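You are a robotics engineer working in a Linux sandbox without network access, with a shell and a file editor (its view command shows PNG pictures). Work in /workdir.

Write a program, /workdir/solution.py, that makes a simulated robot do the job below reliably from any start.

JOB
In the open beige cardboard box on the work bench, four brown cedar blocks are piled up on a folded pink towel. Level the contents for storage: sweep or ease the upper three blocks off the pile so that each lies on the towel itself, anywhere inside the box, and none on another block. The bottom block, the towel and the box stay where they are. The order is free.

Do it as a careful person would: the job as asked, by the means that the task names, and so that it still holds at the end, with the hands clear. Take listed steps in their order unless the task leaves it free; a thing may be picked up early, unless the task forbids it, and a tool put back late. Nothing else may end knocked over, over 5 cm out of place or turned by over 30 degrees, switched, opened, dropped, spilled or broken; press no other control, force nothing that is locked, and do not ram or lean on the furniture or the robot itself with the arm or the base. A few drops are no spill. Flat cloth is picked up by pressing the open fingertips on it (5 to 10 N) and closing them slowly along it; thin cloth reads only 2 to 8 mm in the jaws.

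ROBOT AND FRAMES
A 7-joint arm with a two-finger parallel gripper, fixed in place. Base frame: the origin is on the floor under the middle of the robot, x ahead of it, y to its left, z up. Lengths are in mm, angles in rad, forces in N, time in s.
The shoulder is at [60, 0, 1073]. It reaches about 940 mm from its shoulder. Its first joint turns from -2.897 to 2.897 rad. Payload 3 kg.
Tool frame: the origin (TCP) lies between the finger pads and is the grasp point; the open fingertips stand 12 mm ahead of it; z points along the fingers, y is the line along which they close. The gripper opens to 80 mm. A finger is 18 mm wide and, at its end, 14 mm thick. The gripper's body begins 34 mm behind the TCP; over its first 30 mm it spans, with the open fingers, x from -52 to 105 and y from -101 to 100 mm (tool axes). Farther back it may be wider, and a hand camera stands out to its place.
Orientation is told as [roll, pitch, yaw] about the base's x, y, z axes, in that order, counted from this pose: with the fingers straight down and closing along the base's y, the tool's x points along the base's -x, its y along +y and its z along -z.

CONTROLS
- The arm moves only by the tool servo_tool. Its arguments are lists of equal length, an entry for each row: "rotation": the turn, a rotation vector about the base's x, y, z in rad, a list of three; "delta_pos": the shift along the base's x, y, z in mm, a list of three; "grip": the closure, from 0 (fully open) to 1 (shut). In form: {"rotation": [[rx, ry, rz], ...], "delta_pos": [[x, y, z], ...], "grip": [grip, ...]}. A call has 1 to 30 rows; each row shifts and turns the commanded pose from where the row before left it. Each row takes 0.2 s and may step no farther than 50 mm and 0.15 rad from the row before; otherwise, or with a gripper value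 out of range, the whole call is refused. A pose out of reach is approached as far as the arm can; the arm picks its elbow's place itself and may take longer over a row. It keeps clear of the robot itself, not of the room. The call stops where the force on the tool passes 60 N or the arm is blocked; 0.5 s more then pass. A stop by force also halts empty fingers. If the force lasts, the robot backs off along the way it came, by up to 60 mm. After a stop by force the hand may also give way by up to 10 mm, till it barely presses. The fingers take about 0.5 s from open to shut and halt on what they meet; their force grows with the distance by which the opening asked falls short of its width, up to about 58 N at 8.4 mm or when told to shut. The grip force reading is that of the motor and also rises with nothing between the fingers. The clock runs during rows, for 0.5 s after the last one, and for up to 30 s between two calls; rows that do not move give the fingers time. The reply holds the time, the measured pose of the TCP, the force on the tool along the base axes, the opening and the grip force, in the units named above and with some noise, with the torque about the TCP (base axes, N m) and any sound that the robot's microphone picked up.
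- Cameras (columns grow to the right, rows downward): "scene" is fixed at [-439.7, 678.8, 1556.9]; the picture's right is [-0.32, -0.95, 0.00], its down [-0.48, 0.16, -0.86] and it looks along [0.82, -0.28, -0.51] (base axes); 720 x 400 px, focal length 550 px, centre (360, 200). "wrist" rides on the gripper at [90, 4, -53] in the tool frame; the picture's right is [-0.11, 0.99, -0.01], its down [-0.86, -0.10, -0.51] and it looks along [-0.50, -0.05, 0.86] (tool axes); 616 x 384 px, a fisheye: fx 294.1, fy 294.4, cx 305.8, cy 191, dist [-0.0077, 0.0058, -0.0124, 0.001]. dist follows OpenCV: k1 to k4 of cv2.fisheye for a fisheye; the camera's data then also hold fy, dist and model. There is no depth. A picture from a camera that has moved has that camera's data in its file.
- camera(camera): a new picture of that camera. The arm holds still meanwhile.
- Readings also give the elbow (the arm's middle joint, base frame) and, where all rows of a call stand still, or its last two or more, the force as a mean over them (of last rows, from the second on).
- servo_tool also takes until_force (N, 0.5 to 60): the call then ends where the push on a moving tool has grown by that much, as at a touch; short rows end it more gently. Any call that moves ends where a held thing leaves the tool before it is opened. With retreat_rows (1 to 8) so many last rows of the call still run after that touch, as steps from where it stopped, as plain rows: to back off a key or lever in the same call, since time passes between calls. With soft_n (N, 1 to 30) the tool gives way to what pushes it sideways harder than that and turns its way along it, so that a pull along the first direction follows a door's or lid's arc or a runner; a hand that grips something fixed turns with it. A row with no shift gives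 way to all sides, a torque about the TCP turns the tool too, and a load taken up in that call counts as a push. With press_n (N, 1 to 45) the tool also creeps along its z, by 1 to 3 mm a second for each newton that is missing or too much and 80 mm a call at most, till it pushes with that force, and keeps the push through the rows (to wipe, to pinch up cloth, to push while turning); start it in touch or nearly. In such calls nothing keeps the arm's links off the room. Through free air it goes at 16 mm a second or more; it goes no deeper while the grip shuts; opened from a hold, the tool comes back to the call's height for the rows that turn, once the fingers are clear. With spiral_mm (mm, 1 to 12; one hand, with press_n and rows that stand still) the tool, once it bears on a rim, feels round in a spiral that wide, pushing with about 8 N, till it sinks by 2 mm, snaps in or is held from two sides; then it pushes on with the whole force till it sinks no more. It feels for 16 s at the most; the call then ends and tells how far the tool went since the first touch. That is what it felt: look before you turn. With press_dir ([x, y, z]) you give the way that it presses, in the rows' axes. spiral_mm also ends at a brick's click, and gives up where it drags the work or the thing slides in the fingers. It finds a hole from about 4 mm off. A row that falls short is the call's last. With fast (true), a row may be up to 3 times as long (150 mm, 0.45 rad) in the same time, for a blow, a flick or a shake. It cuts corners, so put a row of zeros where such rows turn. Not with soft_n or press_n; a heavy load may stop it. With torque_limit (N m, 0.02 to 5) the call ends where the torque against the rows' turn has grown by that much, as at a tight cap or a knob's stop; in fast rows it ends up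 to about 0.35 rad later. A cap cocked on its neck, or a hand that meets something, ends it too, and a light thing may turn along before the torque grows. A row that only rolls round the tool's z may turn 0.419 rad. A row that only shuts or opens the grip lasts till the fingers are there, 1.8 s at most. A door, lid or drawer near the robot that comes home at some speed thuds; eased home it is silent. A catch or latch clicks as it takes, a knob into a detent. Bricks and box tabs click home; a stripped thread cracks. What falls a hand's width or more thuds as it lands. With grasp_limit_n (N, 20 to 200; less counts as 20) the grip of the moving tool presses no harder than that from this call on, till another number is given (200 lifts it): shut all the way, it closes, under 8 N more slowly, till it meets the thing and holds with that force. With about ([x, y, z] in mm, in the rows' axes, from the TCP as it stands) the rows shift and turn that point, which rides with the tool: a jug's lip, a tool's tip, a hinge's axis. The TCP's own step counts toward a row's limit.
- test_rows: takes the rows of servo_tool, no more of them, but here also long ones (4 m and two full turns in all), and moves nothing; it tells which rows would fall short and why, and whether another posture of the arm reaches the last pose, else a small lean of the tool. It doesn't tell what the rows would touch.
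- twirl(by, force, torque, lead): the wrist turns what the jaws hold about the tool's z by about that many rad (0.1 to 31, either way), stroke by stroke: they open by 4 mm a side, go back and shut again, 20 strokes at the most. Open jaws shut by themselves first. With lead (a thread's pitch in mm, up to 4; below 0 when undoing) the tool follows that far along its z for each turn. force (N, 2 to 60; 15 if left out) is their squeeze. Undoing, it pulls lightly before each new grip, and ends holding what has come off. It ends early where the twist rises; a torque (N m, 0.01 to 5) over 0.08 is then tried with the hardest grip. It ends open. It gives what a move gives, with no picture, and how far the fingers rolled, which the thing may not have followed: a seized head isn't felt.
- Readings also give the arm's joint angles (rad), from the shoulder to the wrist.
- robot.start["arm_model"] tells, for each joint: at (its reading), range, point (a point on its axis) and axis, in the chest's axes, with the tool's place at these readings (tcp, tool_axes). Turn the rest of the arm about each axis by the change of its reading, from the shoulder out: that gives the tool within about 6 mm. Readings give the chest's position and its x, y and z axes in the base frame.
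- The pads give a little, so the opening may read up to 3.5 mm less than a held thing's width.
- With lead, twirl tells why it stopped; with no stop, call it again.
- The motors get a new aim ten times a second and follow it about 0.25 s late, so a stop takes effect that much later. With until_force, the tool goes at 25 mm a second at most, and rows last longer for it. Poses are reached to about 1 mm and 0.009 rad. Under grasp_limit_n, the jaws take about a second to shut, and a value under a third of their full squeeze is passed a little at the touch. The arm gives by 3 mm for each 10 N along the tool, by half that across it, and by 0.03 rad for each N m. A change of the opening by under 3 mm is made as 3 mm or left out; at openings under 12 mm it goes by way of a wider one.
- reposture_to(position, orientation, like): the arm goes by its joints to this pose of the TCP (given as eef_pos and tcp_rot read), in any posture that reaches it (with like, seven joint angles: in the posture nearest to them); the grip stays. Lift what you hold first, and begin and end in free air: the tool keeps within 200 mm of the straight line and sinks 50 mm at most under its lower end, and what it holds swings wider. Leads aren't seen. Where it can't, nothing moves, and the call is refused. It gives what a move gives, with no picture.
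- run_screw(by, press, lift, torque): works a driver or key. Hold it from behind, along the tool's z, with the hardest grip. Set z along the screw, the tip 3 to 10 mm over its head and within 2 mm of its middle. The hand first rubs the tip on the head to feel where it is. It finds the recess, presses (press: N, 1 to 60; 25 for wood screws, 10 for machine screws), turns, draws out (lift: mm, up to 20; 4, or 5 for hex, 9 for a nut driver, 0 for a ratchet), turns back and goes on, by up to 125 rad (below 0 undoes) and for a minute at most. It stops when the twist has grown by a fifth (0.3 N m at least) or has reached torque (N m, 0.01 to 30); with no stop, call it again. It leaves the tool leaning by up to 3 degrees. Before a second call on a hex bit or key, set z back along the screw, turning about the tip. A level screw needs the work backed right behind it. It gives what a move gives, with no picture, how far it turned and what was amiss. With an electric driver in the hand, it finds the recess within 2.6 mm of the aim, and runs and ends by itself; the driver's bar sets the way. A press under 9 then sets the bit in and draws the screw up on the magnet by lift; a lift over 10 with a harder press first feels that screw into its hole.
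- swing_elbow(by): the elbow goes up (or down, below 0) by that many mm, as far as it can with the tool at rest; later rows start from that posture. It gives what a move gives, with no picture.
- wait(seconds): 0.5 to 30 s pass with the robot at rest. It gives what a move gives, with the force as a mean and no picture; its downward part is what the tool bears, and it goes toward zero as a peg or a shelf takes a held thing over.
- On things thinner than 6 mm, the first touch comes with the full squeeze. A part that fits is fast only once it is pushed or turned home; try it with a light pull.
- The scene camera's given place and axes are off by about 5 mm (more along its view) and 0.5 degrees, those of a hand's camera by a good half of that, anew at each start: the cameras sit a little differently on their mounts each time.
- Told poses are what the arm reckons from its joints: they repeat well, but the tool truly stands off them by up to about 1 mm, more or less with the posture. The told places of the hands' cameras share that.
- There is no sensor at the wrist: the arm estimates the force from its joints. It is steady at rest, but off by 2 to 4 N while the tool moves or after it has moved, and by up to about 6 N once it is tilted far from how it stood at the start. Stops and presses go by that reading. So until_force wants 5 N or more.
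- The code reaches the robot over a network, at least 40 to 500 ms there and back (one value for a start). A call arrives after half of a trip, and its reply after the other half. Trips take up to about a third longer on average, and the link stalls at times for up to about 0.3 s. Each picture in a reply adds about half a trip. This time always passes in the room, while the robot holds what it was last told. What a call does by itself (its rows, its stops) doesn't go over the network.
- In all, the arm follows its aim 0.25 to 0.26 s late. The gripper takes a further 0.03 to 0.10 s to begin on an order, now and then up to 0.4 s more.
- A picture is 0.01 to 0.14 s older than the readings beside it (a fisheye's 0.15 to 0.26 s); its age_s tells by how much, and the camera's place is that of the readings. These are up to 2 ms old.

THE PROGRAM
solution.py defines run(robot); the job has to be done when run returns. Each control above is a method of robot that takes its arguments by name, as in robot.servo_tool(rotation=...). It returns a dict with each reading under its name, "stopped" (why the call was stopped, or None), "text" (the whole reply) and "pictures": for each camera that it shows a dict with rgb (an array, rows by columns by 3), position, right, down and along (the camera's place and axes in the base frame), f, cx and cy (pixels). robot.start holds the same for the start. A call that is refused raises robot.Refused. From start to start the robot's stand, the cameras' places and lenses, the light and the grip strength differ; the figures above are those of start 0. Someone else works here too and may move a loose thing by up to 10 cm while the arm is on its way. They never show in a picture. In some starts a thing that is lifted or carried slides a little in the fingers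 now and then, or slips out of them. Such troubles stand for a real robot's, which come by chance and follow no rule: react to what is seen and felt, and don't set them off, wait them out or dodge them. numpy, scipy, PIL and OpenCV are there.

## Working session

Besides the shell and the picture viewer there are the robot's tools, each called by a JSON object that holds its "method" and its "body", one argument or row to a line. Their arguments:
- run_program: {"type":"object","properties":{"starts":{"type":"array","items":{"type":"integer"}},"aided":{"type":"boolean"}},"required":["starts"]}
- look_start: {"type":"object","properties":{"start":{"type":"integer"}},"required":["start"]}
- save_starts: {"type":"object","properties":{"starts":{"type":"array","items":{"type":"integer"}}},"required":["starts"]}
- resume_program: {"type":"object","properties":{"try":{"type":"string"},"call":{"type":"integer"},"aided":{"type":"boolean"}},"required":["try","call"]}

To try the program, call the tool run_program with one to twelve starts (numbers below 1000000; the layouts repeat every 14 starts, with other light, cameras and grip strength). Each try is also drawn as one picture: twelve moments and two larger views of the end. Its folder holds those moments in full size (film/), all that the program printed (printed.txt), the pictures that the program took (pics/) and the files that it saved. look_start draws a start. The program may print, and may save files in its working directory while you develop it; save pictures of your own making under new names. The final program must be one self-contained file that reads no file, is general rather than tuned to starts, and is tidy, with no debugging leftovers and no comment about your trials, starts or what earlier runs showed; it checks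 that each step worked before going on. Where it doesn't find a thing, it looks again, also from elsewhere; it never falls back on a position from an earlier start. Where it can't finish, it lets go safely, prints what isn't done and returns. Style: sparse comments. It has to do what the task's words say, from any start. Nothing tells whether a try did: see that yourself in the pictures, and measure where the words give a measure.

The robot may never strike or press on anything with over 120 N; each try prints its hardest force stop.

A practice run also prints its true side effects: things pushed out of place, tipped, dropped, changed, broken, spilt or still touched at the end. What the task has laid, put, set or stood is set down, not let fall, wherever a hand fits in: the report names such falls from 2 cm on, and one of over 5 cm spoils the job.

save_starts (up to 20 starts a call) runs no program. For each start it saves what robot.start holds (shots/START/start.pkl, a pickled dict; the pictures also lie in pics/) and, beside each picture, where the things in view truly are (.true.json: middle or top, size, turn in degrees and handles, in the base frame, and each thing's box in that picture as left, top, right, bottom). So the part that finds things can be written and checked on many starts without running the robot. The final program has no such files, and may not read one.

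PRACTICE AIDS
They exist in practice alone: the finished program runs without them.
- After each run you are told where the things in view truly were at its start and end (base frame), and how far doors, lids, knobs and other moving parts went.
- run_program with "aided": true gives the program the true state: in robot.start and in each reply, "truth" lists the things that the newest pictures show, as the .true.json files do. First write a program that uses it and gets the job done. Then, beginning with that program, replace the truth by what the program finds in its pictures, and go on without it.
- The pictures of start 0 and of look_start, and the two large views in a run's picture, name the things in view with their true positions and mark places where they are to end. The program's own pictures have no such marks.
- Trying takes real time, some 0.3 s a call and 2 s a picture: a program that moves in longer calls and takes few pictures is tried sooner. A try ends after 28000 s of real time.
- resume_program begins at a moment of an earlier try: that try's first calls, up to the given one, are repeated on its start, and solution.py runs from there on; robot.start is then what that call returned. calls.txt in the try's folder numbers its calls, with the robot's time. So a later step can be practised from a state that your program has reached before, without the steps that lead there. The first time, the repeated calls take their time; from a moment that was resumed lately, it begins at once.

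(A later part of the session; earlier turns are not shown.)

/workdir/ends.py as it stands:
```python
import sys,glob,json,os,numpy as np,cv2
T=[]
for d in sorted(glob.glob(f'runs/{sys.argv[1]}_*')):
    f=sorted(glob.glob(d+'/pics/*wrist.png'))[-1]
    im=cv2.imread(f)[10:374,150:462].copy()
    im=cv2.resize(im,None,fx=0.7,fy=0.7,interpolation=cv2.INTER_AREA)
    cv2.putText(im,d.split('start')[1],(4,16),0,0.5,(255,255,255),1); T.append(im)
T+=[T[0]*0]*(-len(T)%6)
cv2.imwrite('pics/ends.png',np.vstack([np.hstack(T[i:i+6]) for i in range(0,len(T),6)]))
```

```bash
cd /workdir && python3 ends.py 025 && cp clean.py clean_v4.py && cp clean.py solution.py && awk 'length>120' solution.py; python3 -m pyflakes solution.py 2>&1 | head; sed -n '/^class Planner/,/^# -* the arm/p' solution.py
```

```text
python3.13: No module named pyflakes
class Planner:
    def __init__(self, towel, pile, loose, blocked):
        self.towel, self.pile, self.loose, self.blocked = towel, pile, loose, blocked
        self.length, self.width, self.thick = self.size = pile[0].size
        self.walls = replace(towel, size=towel.size + [32, 12, 0])   # the towel's folded ends round off
        self.level = pile[0].centre[2] + self.thick / 2
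        self.upright = [b for b in loose if not self.lies_flat(b)]

    def lies_flat(self, block):
        return abs(block.axes[2, 2]) > 0.87 and block.top < self.level + 0.55 * self.thick

    def propped(self, block):
        """Whether a block that is not flat would fall flat without its support."""
        return abs(block.axes[2, 2]) > self.thick / np.hypot(self.thick, self.width)

    def laid(self, place, yaw):
        return Cuboid(at_height(place, self.level - self.thick / 2), level_axes(yaw), self.size)

    def cheapest(self, kind, paths, result, others):
        """A list of the best stroke among the (start, end, cost) paths; empty if the fingers have no room."""
        cost = 1 + 1.5 * np.exp(-self.towel.room(result) / 5)
        if self.lies_flat(result):
            cost += 4 * np.exp(-min(result.gap(b) for b in others) / 4)
        strokes = []
        for start, end, extra in paths:
            swept = Cuboid(at_height((start + end) / 2, start[2] + FINGERS[2] / 2), level_axes(angle_of(end - start)),
                           FINGERS + [np.linalg.norm((end - start)[:2]), 0, 0])
            clear = min(swept.gap(b) for b in others)
            if clear > 2 and self.walls.room(swept) > 0 and all(np.linalg.norm(start - p) > 4 for p in self.blocked):
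                strokes.append(Stroke(kind, start, end, result, cost + extra + 2 * np.exp(1 - clear / 2)))
        return sorted(strokes, key=lambda s: s.cost)[:1]

    def sweeps(self):
        """Strokes that sweep the top block off the pile."""
        *under, block = self.pile
        last = len(under) == 1
        found = []
        for quarter in range(4):
            yaw = angle_of(block.axes[0])
            way, endwise = heading(yaw + quarter * np.pi / 2), quarter % 2 == 0
            edge = (under[0].centre - block.centre) @ way + under[0].reach(way)
            result = self.laid(block.centre + way * (edge + (block.reach(way) + 7 if last else 32)), yaw)
            # from higher up a block lands best sideways; the last one lands clear of the bottom block endwise
            awkward = 6 * (endwise != last)
            low, paths = 0.42 if last else 0.52, []
            for run_up, height, cost in ((20, low, 0), (20, 0.65, 0.5), (10, low, 1), (5, low, 2), (5, 0.65, 2.5)):
                middle = block.centre + UP * (height - 0.5) * self.thick - way * FINGERS[0] / 2
                paths.append((middle - way * (block.reach(way) + run_up),
                              middle + way * (edge + (11 if endwise else 15)), cost + awkward))
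            found += self.cheapest("sweep", paths, result, under + self.loose)
        return found

    @staticmethod
    def hinge(block):
        """Which of a block's two longer axes lies more nearly level."""
        return int(abs(block.axes[1, 2]) < abs(block.axes[0, 2]))

    def tips(self, block, others):
        """Strokes that roll a block over one of its level edges onto a broad face."""
        hinge, found = self.hinge(block), []
        tall = self.size[1 - hinge]
        for turn in (np.pi / 2, -np.pi / 2):
            yaw = angle_of(block.axes[hinge]) + turn
            way, side = level_axes(yaw)[:2]
            to_go = 1 - np.arctan2(block.axes[2] @ way, block.axes[2, 2]) % np.pi / np.pi
            if to_go > 0.8:     # so shallow a slope slides rather than rolls
                continue
            travel = (tall + self.thick) * to_go + 4
            result = self.laid(block.centre + way * travel, yaw + np.pi / 2 * (1 - hinge))
            z = max(min(block.top, self.level - self.thick + tall) - 9, self.level + 5)
            paths = []
            for offset in (0, 10, -10):
                middle = at_height(block.centre, z) + side * offset - way * FINGERS[0] / 2
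                paths.append((middle - way * (block.reach(way) + 5),
                              middle + way * max(travel - tall / 2 + 4, 12) + UP * 6, abs(offset) / 20))
            found += self.cheapest("tip", paths, result, others)
        return found

    def slides(self, block, others):
        """Strokes that push a block as it stands, off its prop or to where it can be tipped."""
        rubbing = min(0, *(block.gap(b) for b in others)) - 4
        aside = (FINGERS[1] - self.thick) / 2
        found = []
        for quarter in range(0, 4, 1 if abs(block.axes[2, 2]) > 0.77 else 2):
            way, side = level_axes(angle_of(block.axes[self.hinge(block)]) + quarter * np.pi / 2)[:2]
            for travel in (18, 35, self.length + 8):
                result = block.moved(way * travel)
                if min(result.gap(b) for b in others) < rubbing:
                    break
                dropped = self.laid(result.centre, angle_of(block.axes[0]))
                if self.propped(block) and min(dropped.gap(b) for b in others) > 2:
                    result = dropped
                paths = []
                for offset in (0, aside + 4, -aside - 4, aside + 7, -aside - 7):
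                    start = (at_height(block.centre, max(self.level + 5.5, block.centre[2])) + side * offset
                             - way * (block.reach(way) + FINGERS[0] / 2))
                    paths.append((start - way * 6, start + way * travel, 0.5 + travel / 100 + abs(offset) / 15))
                found += self.cheapest("slide", paths, result, others)
        return found

    def laying(self, chosen):
        """The first of the cheapest series of tips and slides that lays the chosen blocks flat."""
        fixed = self.pile + [b for b in self.loose if b not in chosen]
        order = itertools.count()
        best, least = None, STUCK * len(chosen)
        queue = [(0, next(order), 0, None, chosen, ())]
        for _ in range(800):
            if not queue or queue[0][0] >= least:
                break
            _, _, spent, first, blocks, slid = heapq.heappop(queue)
            for i, block in enumerate(blocks):
                if self.lies_flat(block):
                    continue
                others = fixed + blocks[:i] + blocks[i + 1:]
                for stroke in self.tips(block, others) + ([] if i in slid else self.slides(block, others)):
                    after, cost = blocks[:i] + [stroke.result] + blocks[i + 1:], spent + stroke.cost
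                    left = sum(not self.lies_flat(b) for b in after)
                    if cost + STUCK * left < least:
                        best, least = first or stroke, cost + STUCK * left
                    heapq.heappush(queue, (cost + 1.5 * left, next(order), cost, first or stroke, after, (*slid, i)))
        return best

    def best(self):
        # the bottom block creeps under one that leans on it, once no other weighs it down
        leaning = [b for b in self.upright if self.propped(b) and min(b.gap(p) for p in self.pile) < 4]
        if len(self.pile) == 2 and (stroke := self.laying(leaning)):
            return stroke
        sweep = min(self.sweeps() if len(self.pile) > 1 else [], key=lambda s: s.cost, default=None)
        return sweep if sweep and sweep.cost < 7 else self.laying(self.upright) or sweep


# ---------------------------------------------------------------- the arm
```

View /workdir/pics/ends.png

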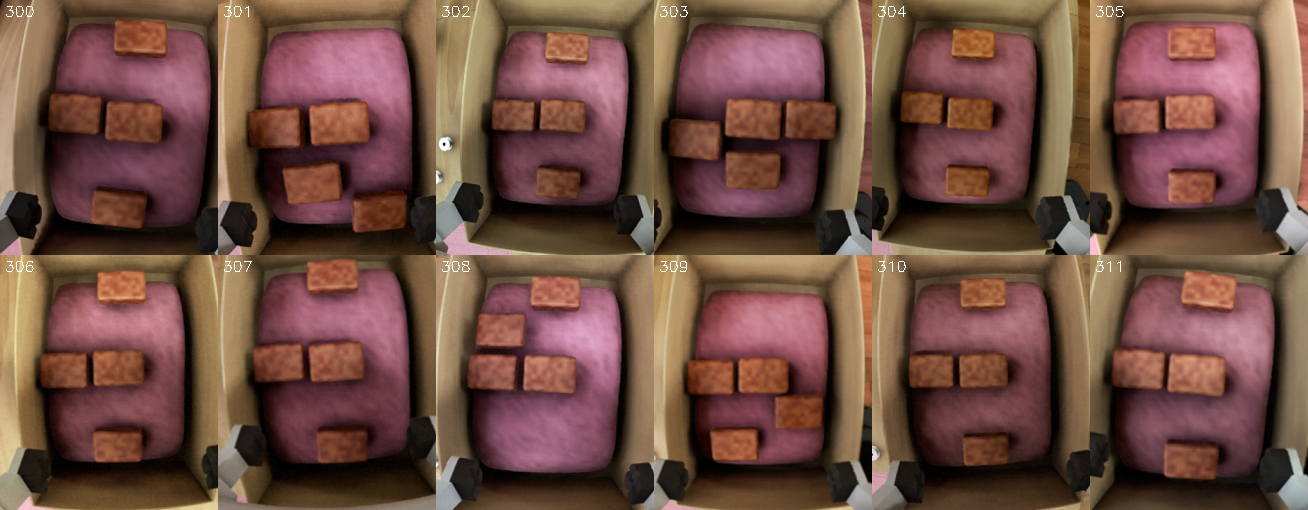

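{"method": "run_program", "body": {
  "starts": [400,401,402,403,404,405,406,407,408,410,412,413]
}}

```text
start 400: the program ran to its end; ended at 175 s after 113 calls; force stops 0; side effects: none; picture: runs/026_start400/film.png
truly, at the start (base frame, mm): cedar block middle [432.0, 492.0, 934.0], turned -98.0 degrees; folded hand towel middle [432.0, 492.0, 839.0]; cedar block middle [432.0, 492.0, 914.0], turned -98.0 degrees; cedar block middle [432.0, 492.0, 895.0], turned -98.0 degrees; cedar block middle [432.0, 492.0, 875.0], turned -98.0 degrees; keepsake box middle [432.0, 492.0, 867.0], turned -98.0 degrees
truly, at the end (base frame, mm): cedar block middle [352.0, 503.0, 877.0], turned -97.0 degrees; folded hand towel middle [432.0, 492.0, 839.0]; cedar block middle [512.0, 479.0, 877.0], turned -98.0 degrees; cedar block middle [450.0, 552.0, 876.0], turned -94.0 degrees; cedar block middle [431.0, 491.0, 877.0], turned -100.0 degrees; keepsake box middle [432.0, 492.0, 867.0], turned -98.0 degrees; spare bobbin middle [405.0, 683.0, 816.0], turned -51.0 degrees; spare bobbin middle [348.0, 714.0, 816.0], turned 37.0 degrees; sewing machine start key middle [584.0, 793.0, 994.0], slid to -0.0 (shut 0.0, open 2.0); presser foot lever middle [538.0, 826.0, 1003.0], turned to 48.0 degrees (shut 0.0, open 50.0); thread spool middle [363.0, 783.0, 837.0], turned 21.0 degrees; handkerchief middle [186.0, 675.0, 810.0], its own corners [[109.0, 597.0, 810.0], [265.0, 597.0, 810.0], [264.0, 753.0, 810.0], [108.0, 752.0, 810.0]], 100% lying open; sewing machine needle bar middle [589.0, 814.0, 975.0], slid to 0.0 (shut 0.0, open 25.0); thread spool middle [400.0, 842.0, 837.0], turned -32.0 degrees; sewing machine presser bar middle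 [591.0, 837.0, 931.0], slid to 12.5 (shut 0.0, open 13.0); sewing machine presser foot middle [591.0, 827.0, 889.0], slid to -0.0 (shut 0.0, open 5.0)
truly, parts that move: sewing machine start key slides from 0 (shut) to 2 (open) mm: -0 at the start, -0 to -0 on the way, -0 at the end; presser foot lever turns from 0 (shut) to 50 (open) degrees: 48 at the start, 48 to 48 on the way, 48 at the end; sewing machine needle bar slides from 0 (shut) to 25 (open) mm: 0 at the start, 0 to 0 on the way, 0 at the end; sewing machine presser bar slides from 0 (shut) to 13 (open) mm: 12.5 at the start, 12.5 to 12.5 on the way, 12.5 at the end; sewing machine presser foot slides from 0 (shut) to 5 (open) mm: -0 at the start, -0 to -0 on the way, -0 at the end
3 block(s) still on the pile, 0 off it but not flat: sweep
2 block(s) still on the pile, 1 off it but not flat: sweep
1 block(s) still on the pile, 2 off it but not flat: sweep
0 block(s) still on the pile, 2 off it but not flat: tip
0 block(s) still on the pile, 1 off it but not flat: tip
Done: all four blocks lie flat on the towel.

start 401: the program ran to its end; ended at 161 s after 113 calls; force stops 0; side effects: none; picture: runs/026_start401/film.png
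truly, at the start (base frame, mm): cedar block middle [569.0, 476.0, 843.0], turned -93.0 degrees; folded hand towel middle [569.0, 476.0, 756.0]; cedar block middle [569.0, 476.0, 825.0], turned -93.0 degrees; cedar block middle [569.0, 476.0, 807.0], turned -93.0 degrees; cedar block middle [569.0, 476.0, 789.0], turned -93.0 degrees
truly, at the end (base frame, mm): cedar block middle [496.0, 484.0, 790.0], turned -94.0 degrees; folded hand towel middle [569.0, 476.0, 755.0]; cedar block middle [645.0, 471.0, 790.0], turned -94.0 degrees; cedar block middle [572.0, 532.0, 789.0], turned -94.0 degrees; cedar block middle [568.0, 476.0, 790.0], turned -93.0 degrees; keepsake box middle [569.0, 476.0, 781.0], turned -93.0 degrees; spare bobbin middle [517.0, 709.0, 733.0], turned 33.0 degrees; spare bobbin middle [574.0, 710.0, 733.0], turned 4.0 degrees; sewing machine start key middle [731.0, 754.0, 899.0], slid to -0.0 (shut 0.0, open 2.0); presser foot lever middle [692.0, 788.0, 907.0], turned to 48.0 degrees (shut 0.0, open 50.0); succulent middle [243.0, 494.0, 777.0], turned 74.0 degrees; handkerchief middle [353.0, 687.0, 728.0], its own corners [[274.0, 623.0, 728.0], [417.0, 607.0, 728.0], [433.0, 750.0, 728.0], [290.0, 766.0, 728.0]], 100% lying open; sewing machine needle bar middle [738.0, 772.0, 881.0], slid to 0.0 (shut 0.0, open 23.0); thread spool middle [603.0, 769.0, 752.0], turned 16.0 degrees; sewing machine presser bar middle [742.0, 794.0, 840.0], slid to 11.5 (shut 0.0, open 12.0); thread spool middle [516.0, 822.0, 752.0], turned 35.0 degrees
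truly, parts that move: sewing machine start key slides from 0 (shut) to 2 (open) mm: -0 at the start, -0 to -0 on the way, -0 at the end; presser foot lever turns from 0 (shut) to 50 (open) degrees: 48 at the start, 48 to 48 on the way, 48 at the end; sewing machine needle bar slides from 0 (shut) to 23 (open) mm: 0 at the start, 0 to 0 on the way, 0 at the end; sewing machine presser bar slides from 0 (shut) to 12 (open) mm: 11.5 at the start, 11.5 to 11.5 on the way, 11.5 at the end; sewing machine presser foot slides from 0 (shut) to 5 (open) mm: -0 at the start, -0 to -0 on the way, -0 at the end
3 block(s) still on the pile, 0 off it but not flat: sweep
2 block(s) still on the pile, 1 off it but not flat: sweep
1 block(s) still on the pile, 2 off it but not flat: sweep
0 block(s) still on the pile, 2 off it but not flat: tip
0 block(s) still on the pile, 1 off it but not flat: tip
Done: all four blocks lie flat on the towel.

start 402: the program ran to its end; ended at 149 s after 114 calls; force stops 0; side effects: none; picture: runs/026_start402/film.png
truly, at the start (base frame, mm): cedar block middle [432.0, 537.0, 788.0], turned -80.0 degrees; folded hand towel middle [432.0, 537.0, 711.0]; cedar block middle [432.0, 537.0, 773.0], turned -80.0 degrees; cedar block middle [432.0, 537.0, 758.0], turned -80.0 degrees; cedar block middle [432.0, 537.0, 743.0], turned -80.0 degrees; keepsake box middle [432.0, 537.0, 736.0], turned -80.0 degrees
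truly, at the end (base frame, mm): cedar block middle [355.0, 529.0, 744.0], turned -80.0 degrees; folded hand towel middle [432.0, 537.0, 711.0]; cedar block middle [504.0, 548.0, 744.0], turned -80.0 degrees; cedar block middle [425.0, 588.0, 743.0], turned -80.0 degrees; cedar block middle [432.0, 538.0, 744.0], turned -80.0 degrees; keepsake box middle [432.0, 537.0, 736.0], turned -80.0 degrees; spare bobbin middle [358.0, 678.0, 690.0], turned 25.0 degrees; spare bobbin middle [325.0, 737.0, 690.0], turned -62.0 degrees; sewing machine start key middle [539.0, 824.0, 851.0], slid to -0.0 (shut 0.0, open 2.0); presser foot lever middle [495.0, 849.0, 858.0], turned to 48.0 degrees (shut 0.0, open 50.0); handkerchief middle [193.0, 684.0, 685.0], its own corners [[130.0, 608.0, 685.0], [269.0, 621.0, 685.0], [256.0, 761.0, 685.0], [116.0, 747.0, 685.0]], 100% lying open; thread spool middle [423.0, 790.0, 707.0], turned 27.0 degrees; sewing machine needle bar middle [542.0, 843.0, 834.0], slid to 0.0 (shut 0.0, open 22.0); thread spool middle [233.0, 780.0, 707.0], turned 1.0 degrees; thread spool middle [330.0, 821.0, 707.0], turned 48.0 degrees; sewing machine presser bar middle [541.0, 865.0, 793.0], slid to 11.2 (shut 0.0, open 12.0)
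truly, parts that move: sewing machine start key slides from 0 (shut) to 2 (open) mm: -0 at the start, -0 to -0 on the way, -0 at the end; presser foot lever turns from 0 (shut) to 50 (open) degrees: 48 at the start, 48 to 48 on the way, 48 at the end; sewing machine needle bar slides from 0 (shut) to 22 (open) mm: 0 at the start, 0 to 0 on the way, 0 at the end; sewing machine presser foot slides from 0 (shut) to 5 (open) mm: -0 at the start, -0 to -0 on the way, -0 at the end; sewing machine presser bar slides from 0 (shut) to 12 (open) mm: 11.2 at the start, 11.2 to 11.2 on the way, 11.2 at the end; bobbin winder start key slides from 0 (shut) to 2 (open) mm: -0 at the start, -0 to -0 on the way, -0 at the end; bobbin winder spindle turns from 0 (shut) to 360 (open) degrees: -0 at the start, -0 to -0 on the way, -0 at the end
3 block(s) still on the pile, 0 off it but not flat: sweep
2 block(s) still on the pile, 1 off it but not flat: sweep
1 block(s) still on the pile, 2 off it but not flat: sweep
0 block(s) still on the pile, 2 off it but not flat: tip
0 block(s) still on the pile, 1 off it but not flat: tip
Done: all four blocks lie flat on the towel.

start 403: the program ran to its end; ended at 209 s after 113 calls; force stops 0; side effects: none; picture: runs/026_start403/film.png
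truly, at the start (base frame, mm): cedar block middle [420.0, 522.0, 973.0], turned -81.0 degrees; folded hand towel middle [420.0, 522.0, 880.0]; cedar block middle [420.0, 522.0, 954.0], turned -81.0 degrees; cedar block middle [420.0, 522.0, 935.0], turned -81.0 degrees; cedar block middle [420.0, 522.0, 916.0], turned -82.0 degrees; keepsake box middle [420.0, 522.0, 908.0], turned -81.0 degrees
truly, at the end (base frame, mm): cedar block middle [346.0, 514.0, 918.0], turned -83.0 degrees; folded hand towel middle [420.0, 522.0, 880.0]; cedar block middle [495.0, 532.0, 918.0], turned -81.0 degrees; cedar block middle [411.0, 577.0, 917.0], turned -81.0 degrees; cedar block middle [421.0, 524.0, 917.0], turned -82.0 degrees; keepsake box middle [420.0, 522.0, 908.0], turned -81.0 degrees; spare bobbin middle [354.0, 739.0, 857.0], turned 12.0 degrees; handkerchief middle [178.0, 714.0, 851.0], its own corners [[104.0, 633.0, 851.0], [259.0, 639.0, 851.0], [252.0, 795.0, 851.0], [97.0, 788.0, 851.0]], 100% lying open; spare bobbin middle [282.0, 792.0, 857.0], turned -42.0 degrees; sewing machine start key middle [570.0, 849.0, 1035.0], slid to -0.0 (shut 0.0, open 2.0); presser foot lever middle [522.0, 879.0, 1044.0], turned to 48.0 degrees (shut 0.0, open 50.0); sewing machine needle bar middle [574.0, 869.0, 1016.0], slid to 0.0 (shut 0.0, open 25.0); thread spool middle [273.0, 859.0, 879.0], turned 41.0 degrees; thread spool middle [374.0, 884.0, 879.0], turned 22.0 degrees
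truly, parts that move: sewing machine start key slides from 0 (shut) to 2 (open) mm: -0 at the start, -0 to -0 on the way, -0 at the end; presser foot lever turns from 0 (shut) to 50 (open) degrees: 48 at the start, 48 to 48 on the way, 48 at the end; sewing machine needle bar slides from 0 (shut) to 25 (open) mm: 0 at the start, 0 to 0 on the way, 0 at the end; sewing machine presser foot slides from 0 (shut) to 5 (open) mm: -0 at the start, -0 to -0 on the way, -0 at the end; sewing machine presser bar slides from 0 (shut) to 13 (open) mm: 12.5 at the start, 12.5 to 12.5 on the way, 12.5 at the end
3 block(s) still on the pile, 0 off it but not flat: sweep
2 block(s) still on the pile, 1 off it but not flat: sweep
1 block(s) still on the pile, 2 off it but not flat: sweep
0 block(s) still on the pile, 2 off it but not flat: tip
0 block(s) still on the pile, 1 off it but not flat: tip
Done: all four blocks lie flat on the towel.

start 404: the program ran to its end; ended at 171 s after 113 calls; force stops 0; side effects: none; picture: runs/026_start404/film.png
truly, at the start (base frame, mm): cedar block middle [530.0, 471.0, 812.0], turned -101.0 degrees; folded hand towel middle [530.0, 471.0, 728.0]; cedar block middle [530.0, 471.0, 795.0], turned -101.0 degrees; cedar block middle [530.0, 471.0, 778.0], turned -102.0 degrees; food packet middle [181.0, 430.0, 769.0], turned -9.0 degrees
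truly, at the end (base frame, mm): cedar block middle [456.0, 485.0, 762.0], turned -99.0 degrees; folded hand towel middle [530.0, 471.0, 728.0]; cedar block middle [610.0, 457.0, 762.0], turned -99.0 degrees; cedar block middle [543.0, 524.0, 761.0], turned -103.0 degrees; cedar block middle [531.0, 472.0, 762.0], turned -101.0 degrees; keepsake box middle [530.0, 471.0, 753.0], turned -101.0 degrees; spare bobbin middle [400.0, 632.0, 707.0], turned 1.0 degrees; sewing machine start key middle [679.0, 740.0, 868.0], slid to -0.0 (shut 0.0, open 2.0); spare bobbin middle [522.0, 691.0, 707.0], turned -32.0 degrees; presser foot lever middle [639.0, 772.0, 875.0], turned to 48.0 degrees (shut 0.0, open 50.0); thread spool middle [427.0, 739.0, 725.0], turned -55.0 degrees; sewing machine needle bar middle [685.0, 757.0, 851.0], slid to 0.0 (shut 0.0, open 22.0); food packet middle [181.0, 430.0, 769.0], turned -9.0 degrees; handkerchief middle [314.0, 660.0, 702.0], its own corners [[239.0, 596.0, 702.0], [379.0, 585.0, 702.0], [389.0, 725.0, 702.0], [249.0, 735.0, 702.0]], 100% lying open; thread spool middle [545.0, 771.0, 725.0], turned -5.0 degrees; sewing machine presser bar middle [688.0, 779.0, 810.0], slid to 11.2 (shut 0.0, open 12.0)
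truly, parts that move: sewing machine start key slides from 0 (shut) to 2 (open) mm: -0 at the start, -0 to -0 on the way, -0 at the end; presser foot lever turns from 0 (shut) to 50 (open) degrees: 48 at the start, 48 to 48 on the way, 48 at the end; sewing machine needle bar slides from 0 (shut) to 22 (open) mm: 0 at the start, 0 to 0 on the way, 0 at the end; sewing machine presser bar slides from 0 (shut) to 12 (open) mm: 11.2 at the start, 11.2 to 11.2 on the way, 11.2 at the end; sewing machine presser foot slides from 0 (shut) to 5 (open) mm: -0 at the start, -0 to -0 on the way, -0 at the end
3 block(s) still on the pile, 0 off it but not flat: sweep
2 block(s) still on the pile, 1 off it but not flat: sweep
1 block(s) still on the pile, 2 off it but not flat: sweep
0 block(s) still on the pile, 2 off it but not flat: tip
0 block(s) still on the pile, 1 off it but not flat: tip
Done: all four blocks lie flat on the towel.

start 405: the program ran to its end; ended at 155 s after 113 calls; force stops 0; side effects: none; picture: runs/026_start405/film.png
truly, at the start (base frame, mm): cedar block middle [523.0, 488.0, 955.0], turned -105.0 degrees; folded hand towel middle [523.0, 487.0, 861.0]; cedar block middle [523.0, 487.0, 936.0], turned -105.0 degrees; cedar block middle [523.0, 487.0, 916.0], turned -105.0 degrees
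truly, at the end (base frame, mm): cedar block middle [443.0, 509.0, 899.0], turned -107.0 degrees; folded hand towel middle [523.0, 487.0, 861.0]; cedar block middle [604.0, 460.0, 899.0], turned -105.0 degrees; cedar block middle [542.0, 544.0, 897.0], turned -105.0 degrees; cedar block middle [524.0, 488.0, 898.0], turned -105.0 degrees; keepsake box middle [523.0, 487.0, 889.0], turned -105.0 degrees; soap dispenser pump middle [165.0, 492.0, 998.0], slid to -0.0 (shut 0.0, open 14.0); spare bobbin middle [425.0, 691.0, 837.0], turned -29.0 degrees; thread spool middle [467.0, 766.0, 858.0], turned -53.0 degrees; soap dispenser middle [174.0, 487.0, 903.0], turned -28.0 degrees; sewing machine start key middle [697.0, 789.0, 1018.0], slid to -0.0 (shut 0.0, open 2.0); presser foot lever middle [652.0, 825.0, 1027.0], turned to 48.0 degrees (shut 0.0, open 50.0); handkerchief middle [286.0, 698.0, 831.0], its own corners [[201.0, 625.0, 831.0], [359.0, 614.0, 831.0], [370.0, 772.0, 831.0], [213.0, 783.0, 831.0]], 100% lying open; sewing machine needle bar middle [704.0, 809.0, 999.0], slid to 0.0 (shut 0.0, open 25.0); thread spool middle [508.0, 845.0, 858.0], turned 27.0 degrees; sewing machine presser bar middle [707.0, 833.0, 954.0], slid to 12.6 (shut 0.0, open 13.0)
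truly, parts that move: soap dispenser pump slides from 0 (shut) to 14 (open) mm: -0 at the start, -0 to -0 on the way, -0 at the end; sewing machine start key slides from 0 (shut) to 2 (open) mm: -0 at the start, -0 to -0 on the way, -0 at the end; presser foot lever turns from 0 (shut) to 50 (open) degrees: 48 at the start, 48 to 48 on the way, 48 at the end; sewing machine needle bar slides from 0 (shut) to 25 (open) mm: 0 at the start, 0 to 0 on the way, 0 at the end; sewing machine presser bar slides from 0 (shut) to 13 (open) mm: 12.6 at the start, 12.6 to 12.6 on the way, 12.6 at the end; sewing machine presser foot slides from 0 (shut) to 5 (open) mm: -0 at the start, -0 to -0 on the way, -0 at the end; bobbin winder start key slides from 0 (shut) to 2 (open) mm: -0 at the start, -0 to -0 on the way, -0 at the end
3 block(s) still on the pile, 0 off it but not flat: sweep
2 block(s) still on the pile, 1 off it but not flat: sweep
1 block(s) still on the pile, 2 off it but not flat: sweep
0 block(s) still on the pile, 2 off it but not flat: tip
0 block(s) still on the pile, 1 off it but not flat: tip
Done: all four blocks lie flat on the towel.

start 406: the program ran to its end; ended at 183 s after 113 calls; force stops 0; side effects: none; picture: runs/026_start406/film.png
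truly, at the start (base frame, mm): cedar block middle [474.0, 496.0, 968.0], turned -100.0 degrees; folded hand towel middle [474.0, 496.0, 871.0]; cedar block middle [474.0, 496.0, 947.0], turned -100.0 degrees; cedar block middle [474.0, 496.0, 927.0], turned -100.0 degrees; cedar block middle [474.0, 496.0, 907.0], turned -100.0 degrees; keepsake box middle [474.0, 496.0, 899.0], turned -100.0 degrees; spare bobbin middle [365.0, 702.0, 846.0], turned 33.0 degrees
truly, at the end (base frame, mm): cedar block middle [394.0, 526.0, 909.0], turned -103.0 degrees; folded hand towel middle [474.0, 496.0, 871.0]; cedar block middle [564.0, 478.0, 909.0], turned -101.0 degrees; cedar block middle [482.0, 554.0, 908.0], turned -99.0 degrees; cedar block middle [474.0, 497.0, 909.0], turned -100.0 degrees; keepsake box middle [474.0, 496.0, 899.0], turned -100.0 degrees; spare bobbin middle [365.0, 702.0, 846.0], turned 33.0 degrees; thread spool middle [488.0, 775.0, 868.0], turned -25.0 degrees; spare bobbin middle [406.0, 777.0, 846.0], turned -50.0 degrees; handkerchief middle [251.0, 720.0, 840.0], its own corners [[163.0, 647.0, 840.0], [323.0, 632.0, 840.0], [339.0, 792.0, 840.0], [179.0, 807.0, 840.0]], 100% lying open; thread spool middle [343.0, 820.0, 868.0], turned -41.0 degrees; sewing machine needle bar middle [679.0, 821.0, 1011.0], slid to 0.0 (shut 0.0, open 26.0); thread spool middle [407.0, 866.0, 868.0], turned 32.0 degrees
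truly, parts that move: sewing machine start key slides from 0 (shut) to 2 (open) mm: -0 at the start, -0 to -0 on the way, -0 at the end; presser foot lever turns from 0 (shut) to 50 (open) degrees: 48 at the start, 48 to 48 on the way, 48 at the end; sewing machine needle bar slides from 0 (shut) to 26 (open) mm: 0 at the start, 0 to 0 on the way, 0 at the end; sewing machine presser foot slides from 0 (shut) to 5 (open) mm: -0 at the start, -0 to -0 on the way, -0 at the end; bobbin winder start key slides from 0 (shut) to 2 (open) mm: -0 at the start, -0 to -0 on the way, -0 at the end; sewing machine presser bar slides from 0 (shut) to 13 (open) mm: 12.9 at the start, 12.9 to 12.9 on the way, 12.9 at the end
3 block(s) still on the pile, 0 off it but not flat: sweep
2 block(s) still on the pile, 1 off it but not flat: sweep
1 block(s) still on the pile, 2 off it but not flat: sweep
0 block(s) still on the pile, 2 off it but not flat: tip
0 block(s) still on the pile, 1 off it but not flat: tip
Done: all four blocks lie flat on the towel.

start 407: the program ran to its end; ended at 166 s after 113 calls; force stops 0; side effects: none; picture: runs/026_start407/film.png
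truly, at the start (base frame, mm): cedar block middle [446.0, 441.0, 846.0], turned -97.0 degrees; folded hand towel middle [447.0, 440.0, 765.0]; cedar block middle [447.0, 441.0, 830.0], turned -98.0 degrees; cedar block middle [447.0, 440.0, 814.0], turned -98.0 degrees; handkerchief middle [236.0, 641.0, 738.0], its own corners [[160.0, 574.0, 738.0], [303.0, 565.0, 738.0], [313.0, 708.0, 738.0], [170.0, 717.0, 738.0]], 100% lying open; baby pillowcase middle [-55.0, 757.0, 750.0], its own corners [[-239.0, 635.0, 750.0], [85.0, 612.0, 750.0], [118.0, 862.0, 750.0], [-205.0, 885.0, 751.0]], 100% lying open; ironing pad middle [-58.0, 757.0, 744.0], turned -4.0 degrees
truly, at the end (base frame, mm): cedar block middle [371.0, 453.0, 799.0], turned -100.0 degrees; folded hand towel middle [447.0, 440.0, 765.0]; cedar block middle [526.0, 430.0, 799.0], turned -96.0 degrees; cedar block middle [456.0, 498.0, 798.0], turned -96.0 degrees; cedar block middle [446.0, 441.0, 799.0], turned -98.0 degrees; keepsake box middle [447.0, 440.0, 790.0], turned -98.0 degrees; spare bobbin middle [402.0, 628.0, 743.0], turned -26.0 degrees; spare bobbin middle [346.0, 631.0, 743.0], turned -59.0 degrees; thread spool middle [351.0, 706.0, 763.0], turned -49.0 degrees; thread spool middle [450.0, 707.0, 763.0], turned 17.0 degrees; sewing machine start key middle [609.0, 724.0, 908.0], slid to -0.0 (shut 0.0, open 2.0); presser foot lever middle [568.0, 757.0, 916.0], turned to 48.0 degrees (shut 0.0, open 50.0); handkerchief middle [236.0, 641.0, 738.0], its own corners [[160.0, 574.0, 738.0], [303.0, 565.0, 738.0], [313.0, 708.0, 738.0], [170.0, 717.0, 738.0]], 100% lying open; sewing machine needle bar middle [615.0, 743.0, 890.0], slid to 0.0 (shut 0.0, open 23.0); thread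 spool middle [327.0, 751.0, 763.0], turned -17.0 degrees; sewing machine presser bar middle [618.0, 764.0, 849.0], slid to 11.5 (shut 0.0, open 12.0)
truly, parts that move: sewing machine start key slides from 0 (shut) to 2 (open) mm: -0 at the start, -0 to -0 on the way, -0 at the end; presser foot lever turns from 0 (shut) to 50 (open) degrees: 48 at the start, 48 to 48 on the way, 48 at the end; sewing machine needle bar slides from 0 (shut) to 23 (open) mm: 0 at the start, 0 to 0 on the way, 0 at the end; sewing machine presser foot slides from 0 (shut) to 5 (open) mm: -0 at the start, -0 to -0 on the way, -0 at the end; sewing machine presser bar slides from 0 (shut) to 12 (open) mm: 11.5 at the start, 11.5 to 11.5 on the way, 11.5 at the end
3 block(s) still on the pile, 0 off it but not flat: sweep
2 block(s) still on the pile, 1 off it but not flat: sweep
1 block(s) still on the pile, 2 off it but not flat: sweep
0 block(s) still on the pile, 2 off it but not flat: tip
0 block(s) still on the pile, 1 off it but not flat: tip
Done: all four blocks lie flat on the towel.

start 408: the program ran to its end; ended at 152 s after 113 calls; force stops 0; side effects: none; picture: runs/026_start408/film.png
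truly, at the start (base frame, mm): cedar block middle [382.0, 570.0, 848.0], turned -83.0 degrees; folded hand towel middle [382.0, 571.0, 767.0]; cedar block middle [382.0, 571.0, 832.0], turned -83.0 degrees; cedar block middle [382.0, 571.0, 816.0], turned -83.0 degrees; food packet middle [44.0, 553.0, 811.0], turned 107.0 degrees; handkerchief middle [151.0, 723.0, 740.0], its own corners [[86.0, 646.0, 740.0], [229.0, 659.0, 740.0], [216.0, 801.0, 740.0], [73.0, 788.0, 740.0]], 100% lying open
truly, at the end (base frame, mm): cedar block middle [300.0, 559.0, 801.0], turned -83.0 degrees; folded hand towel middle [382.0, 571.0, 767.0]; cedar block middle [455.0, 585.0, 801.0], turned -78.0 degrees; cedar block middle [376.0, 623.0, 800.0], turned -84.0 degrees; cedar block middle [382.0, 571.0, 801.0], turned -83.0 degrees; keepsake box middle [382.0, 571.0, 792.0], turned -83.0 degrees; spare bobbin middle [257.0, 721.0, 745.0], turned 9.0 degrees; spare bobbin middle [281.0, 772.0, 745.0], turned 1.0 degrees; sewing machine start key middle [506.0, 865.0, 909.0], slid to -0.0 (shut 0.0, open 2.0); presser foot lever middle [461.0, 890.0, 917.0], turned to 48.0 degrees (shut 0.0, open 50.0); food packet middle [44.0, 553.0, 811.0], turned 107.0 degrees; handkerchief middle [151.0, 723.0, 740.0], its own corners [[86.0, 646.0, 740.0], [229.0, 659.0, 740.0], [216.0, 801.0, 740.0], [73.0, 788.0, 740.0]], 100% lying open; sewing machine needle bar middle [509.0, 884.0, 892.0], slid to 0.0 (shut 0.0, open 23.0); thread spool middle [328.0, 878.0, 764.0], turned 47.0 degrees; thread spool middle [273.0, 879.0, 764.0], turned 22.0 degrees; thread spool middle [189.0, 859.0, 764.0], turned -1.0 degrees
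truly, parts that move: presser foot lever turns from 0 (shut) to 50 (open) degrees: 48 at the start, 48 to 48 on the way, 48 at the end; sewing machine start key slides from 0 (shut) to 2 (open) mm: -0 at the start, -0 to -0 on the way, -0 at the end; sewing machine needle bar slides from 0 (shut) to 23 (open) mm: 0 at the start, 0 to 0 on the way, 0 at the end; sewing machine presser bar slides from 0 (shut) to 12 (open) mm: 11.5 at the start, 11.5 to 11.5 on the way, 11.5 at the end; sewing machine presser foot slides from 0 (shut) to 5 (open) mm: -0 at the start, -0 to -0 on the way, -0 at the end
3 block(s) still on the pile, 0 off it but not flat: sweep
2 block(s) still on the pile, 1 off it but not flat: sweep
1 block(s) still on the pile, 2 off it but not flat: sweep
0 block(s) still on the pile, 2 off it but not flat: tip
0 block(s) still on the pile, 1 off it but not flat: tip
Done: all four blocks lie flat on the towel.

start 410: the program ran to its end; ended at 184 s after 113 calls; force stops 0; side effects: none; picture: runs/026_start410/film.png
truly, at the start (base frame, mm): cedar block middle [453.0, 435.0, 1018.0], turned -87.0 degrees; folded hand towel middle [453.0, 435.0, 916.0]; cedar block middle [453.0, 435.0, 996.0], turned -87.0 degrees; cedar block middle [453.0, 435.0, 975.0], turned -87.0 degrees; cedar block middle [453.0, 435.0, 953.0], turned -87.0 degrees; keepsake box middle [453.0, 435.0, 945.0], turned -87.0 degrees; spare bobbin middle [332.0, 640.0, 892.0], turned 12.0 degrees; handkerchief middle [209.0, 643.0, 886.0], its own corners [[123.0, 568.0, 886.0], [284.0, 557.0, 886.0], [295.0, 718.0, 886.0], [134.0, 729.0, 886.0]], 100% lying open
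truly, at the end (base frame, mm): cedar block middle [402.0, 485.0, 954.0], turned -89.0 degrees; folded hand towel middle [453.0, 435.0, 916.0]; cedar block middle [361.0, 430.0, 955.0], turned -87.0 degrees; cedar block middle [446.0, 493.0, 953.0], turned -85.0 degrees; cedar block middle [452.0, 436.0, 955.0], turned -87.0 degrees; keepsake box middle [453.0, 435.0, 945.0], turned -87.0 degrees; spare bobbin middle [332.0, 640.0, 892.0], turned 12.0 degrees; spare bobbin middle [451.0, 665.0, 892.0], turned -51.0 degrees; thread spool middle [401.0, 716.0, 915.0], turned 33.0 degrees; sewing machine start key middle [629.0, 737.0, 1077.0], slid to -0.0 (shut 0.0, open 2.0); presser foot lever middle [583.0, 774.0, 1086.0], turned to 48.0 degrees (shut 0.0, open 50.0); handkerchief middle [209.0, 643.0, 886.0], its own corners [[123.0, 568.0, 886.0], [284.0, 557.0, 886.0], [295.0, 718.0, 886.0], [134.0, 729.0, 886.0]], 100% lying open; sewing machine needle bar middle [636.0, 758.0, 1057.0], slid to 0.0 (shut 0.0, open 26.0); food tin middle [478.0, 770.0, 933.0], turned 121.0 degrees; sewing machine presser bar middle [639.0, 782.0, 1011.0], slid to 12.9 (shut 0.0, open 13.0)
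truly, parts that move: sewing machine start key slides from 0 (shut) to 2 (open) mm: -0 at the start, -0 to -0 on the way, -0 at the end; presser foot lever turns from 0 (shut) to 50 (open) degrees: 48 at the start, 48 to 48 on the way, 48 at the end; sewing machine needle bar slides from 0 (shut) to 26 (open) mm: 0 at the start, 0 to 0 on the way, 0 at the end; sewing machine presser foot slides from 0 (shut) to 5 (open) mm: -0 at the start, -0 to -0 on the way, -0 at the end; sewing machine presser bar slides from 0 (shut) to 13 (open) mm: 12.9 at the start, 12.9 to 12.9 on the way, 12.9 at the end; bobbin winder start key slides from 0 (shut) to 2 (open) mm: -0 at the start, -0 to -0 on the way, -0 at the end
3 block(s) still on the pile, 0 off it but not flat: sweep
1 block(s) still on the pile, 2 off it but not flat: sweep
0 block(s) still on the pile, 2 off it but not flat: slide
0 block(s) still on the pile, 2 off it but not flat: tip
0 block(s) still on the pile, 1 off it but not flat: tip
Done: all four blocks lie flat on the towel.

start 412: the program ran to its end; ended at 159 s after 113 calls; force stops 0; side effects: none; picture: runs/026_start412/film.png
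truly, at the start (base frame, mm): cedar block middle [477.0, 522.0, 965.0], turned -79.0 degrees; folded hand towel middle [477.0, 522.0, 871.0]; cedar block middle [477.0, 522.0, 946.0], turned -79.0 degrees; cedar block middle [477.0, 522.0, 926.0], turned -79.0 degrees; cedar block middle [477.0, 522.0, 907.0], turned -79.0 degrees; handkerchief middle [222.0, 717.0, 840.0], its own corners [[139.0, 638.0, 840.0], [301.0, 635.0, 840.0], [304.0, 796.0, 840.0], [142.0, 799.0, 840.0]], 100% lying open; keepsake box middle [477.0, 522.0, 899.0], turned -79.0 degrees; spare bobbin middle [325.0, 793.0, 847.0], turned -64.0 degrees; spare bobbin middle [402.0, 782.0, 847.0], turned -19.0 degrees; thread spool middle [408.0, 840.0, 868.0], turned 38.0 degrees
truly, at the end (base frame, mm): cedar block middle [393.0, 505.0, 909.0], turned -78.0 degrees; folded hand towel middle [477.0, 522.0, 871.0]; cedar block middle [565.0, 541.0, 909.0], turned -78.0 degrees; cedar block middle [466.0, 580.0, 908.0], turned -79.0 degrees; cedar block middle [478.0, 523.0, 909.0], turned -78.0 degrees; keepsake box middle [477.0, 522.0, 899.0], turned -79.0 degrees; spare bobbin middle [402.0, 782.0, 847.0], turned -19.0 degrees; sewing machine start key middle [636.0, 832.0, 1032.0], slid to -0.0 (shut 0.0, open 2.0); presser foot lever middle [589.0, 866.0, 1041.0], turned to 48.0 degrees (shut 0.0, open 50.0); handkerchief middle [222.0, 717.0, 840.0], its own corners [[139.0, 638.0, 840.0], [301.0, 635.0, 840.0], [304.0, 796.0, 840.0], [142.0, 799.0, 840.0]], 100% lying open; spare bobbin middle [325.0, 793.0, 847.0], turned -64.0 degrees; thread spool middle [468.0, 833.0, 868.0], turned 6.0 degrees; thread spool middle [408.0, 840.0, 868.0], turned 38.0 degrees; sewing machine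 needle bar middle [642.0, 853.0, 1012.0], slid to 0.0 (shut 0.0, open 26.0)
truly, parts that move: sewing machine start key slides from 0 (shut) to 2 (open) mm: -0 at the start, -0 to -0 on the way, -0 at the end; presser foot lever turns from 0 (shut) to 50 (open) degrees: 48 at the start, 48 to 48 on the way, 48 at the end; sewing machine needle bar slides from 0 (shut) to 26 (open) mm: 0 at the start, 0 to 0 on the way, 0 at the end; sewing machine presser foot slides from 0 (shut) to 5 (open) mm: -0 at the start, -0 to -0 on the way, -0 at the end; sewing machine presser bar slides from 0 (shut) to 13 (open) mm: 12.9 at the start, 12.9 to 12.9 on the way, 12.9 at the end; bobbin winder start key slides from 0 (shut) to 2 (open) mm: -0 at the start, -0 to -0 on the way, -0 at the end
3 block(s) still on the pile, 0 off it but not flat: sweep
2 block(s) still on the pile, 1 off it but not flat: sweep
1 block(s) still on the pile, 2 off it but not flat: sweep
0 block(s) still on the pile, 2 off it but not flat: tip
0 block(s) still on the pile, 1 off it but not flat: tip
Done: all four blocks lie flat on the towel.

start 413: the program ran to its end; ended at 243 s after 129 calls; force stops 0; side effects: none; picture: runs/026_start413/film.png
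truly, at the start (base frame, mm): cedar block middle [500.0, 445.0, 1012.0], turned -96.0 degrees; folded hand towel middle [500.0, 445.0, 909.0]; cedar block middle [500.0, 445.0, 990.0], turned -96.0 degrees; cedar block middle [500.0, 445.0, 968.0], turned -96.0 degrees; cedar block middle [500.0, 445.0, 946.0], turned -96.0 degrees; keepsake box middle [500.0, 445.0, 938.0], turned -96.0 degrees; food packet middle [151.0, 502.0, 964.0], turned 24.0 degrees
truly, at the end (base frame, mm): cedar block middle [410.0, 456.0, 948.0], turned -93.0 degrees; folded hand towel middle [500.0, 445.0, 909.0]; cedar block middle [546.0, 493.0, 946.0], turned -98.0 degrees; cedar block middle [507.0, 509.0, 945.0], turned -98.0 degrees; cedar block middle [500.0, 446.0, 948.0], turned -95.0 degrees; keepsake box middle [500.0, 445.0, 938.0], turned -96.0 degrees; spare bobbin middle [440.0, 655.0, 886.0], turned 12.0 degrees; food packet middle [151.0, 502.0, 964.0], turned 24.0 degrees; thread spool middle [541.0, 725.0, 909.0], turned 7.0 degrees; spare bobbin middle [425.0, 733.0, 886.0], turned -37.0 degrees; handkerchief middle [280.0, 672.0, 879.0], its own corners [[192.0, 602.0, 879.0], [351.0, 584.0, 879.0], [369.0, 743.0, 879.0], [210.0, 760.0, 879.0]], 100% lying open; sewing machine start key middle [699.0, 747.0, 1068.0], slid to -0.0 (shut 0.0, open 2.0); thread spool middle [379.0, 771.0, 909.0], turned -59.0 degrees; sewing machine needle bar middle [707.0, 767.0, 1049.0], slid to 0.0 (shut 0.0, open 26.0); thread spool middle [433.0, 825.0, 909.0], turned 23.0 degrees
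truly, parts that move: sewing machine start key slides from 0 (shut) to 2 (open) mm: -0 at the start, -0 to -0 on the way, -0 at the end; presser foot lever turns from 0 (shut) to 50 (open) degrees: 48 at the start, 48 to 48 on the way, 48 at the end; sewing machine needle bar slides from 0 (shut) to 26 (open) mm: 0 at the start, 0 to 0 on the way, 0 at the end; sewing machine presser foot slides from 0 (shut) to 5 (open) mm: -0 at the start, -0 to -0 on the way, -0 at the end; bobbin winder start key slides from 0 (shut) to 2 (open) mm: -0 at the start, -0 to -0 on the way, -0 at the end; sewing machine presser bar slides from 0 (shut) to 13 (open) mm: 12.8 at the start, 12.8 to 12.8 on the way, 12.8 at the end; sewing machine stitch dial turns from 0 (shut) to 120 (open) degrees: 0 at the start, 0 to 0 on the way, 0 at the end
3 block(s) still on the pile, 0 off it but not flat: sweep
2 block(s) still on the pile, 1 off it but not flat: sweep
1 block(s) still on the pile, 2 off it but not flat: sweep
0 block(s) still on the pile, 2 off it but not flat: tip
0 block(s) still on the pile, 1 off it but not flat: slide
0 block(s) still on the pile, 1 off it but not flat: tip
Done: all four blocks lie flat on the towel.
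```

```bash
cd /workdir && python3 ends.py 026; cmp clean.py solution.py && echo same
```

```text
same
```

View /workdir/pics/ends.png

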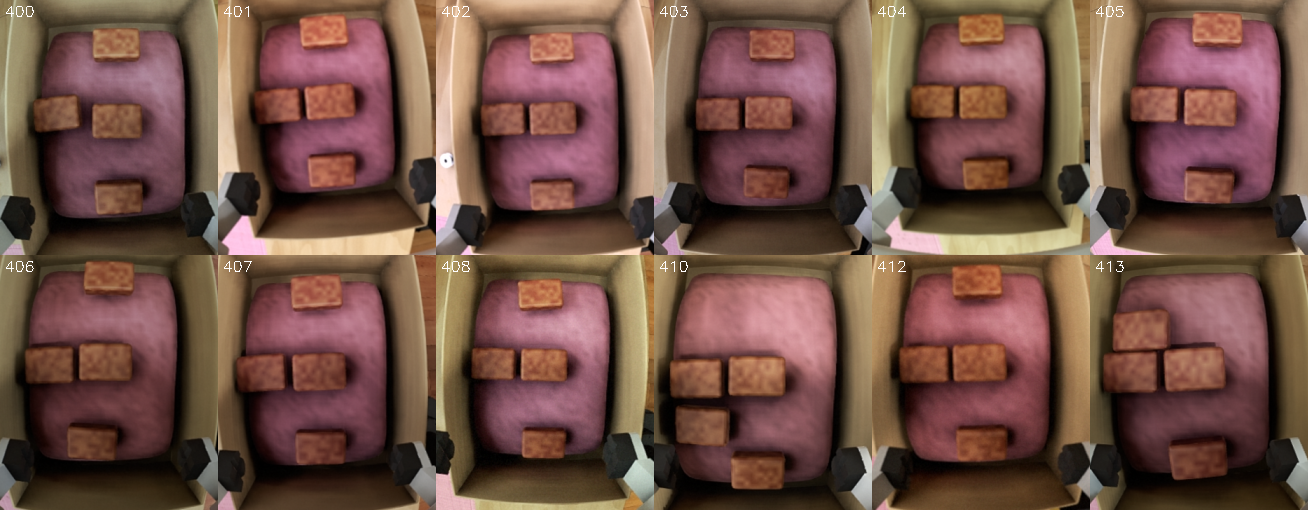

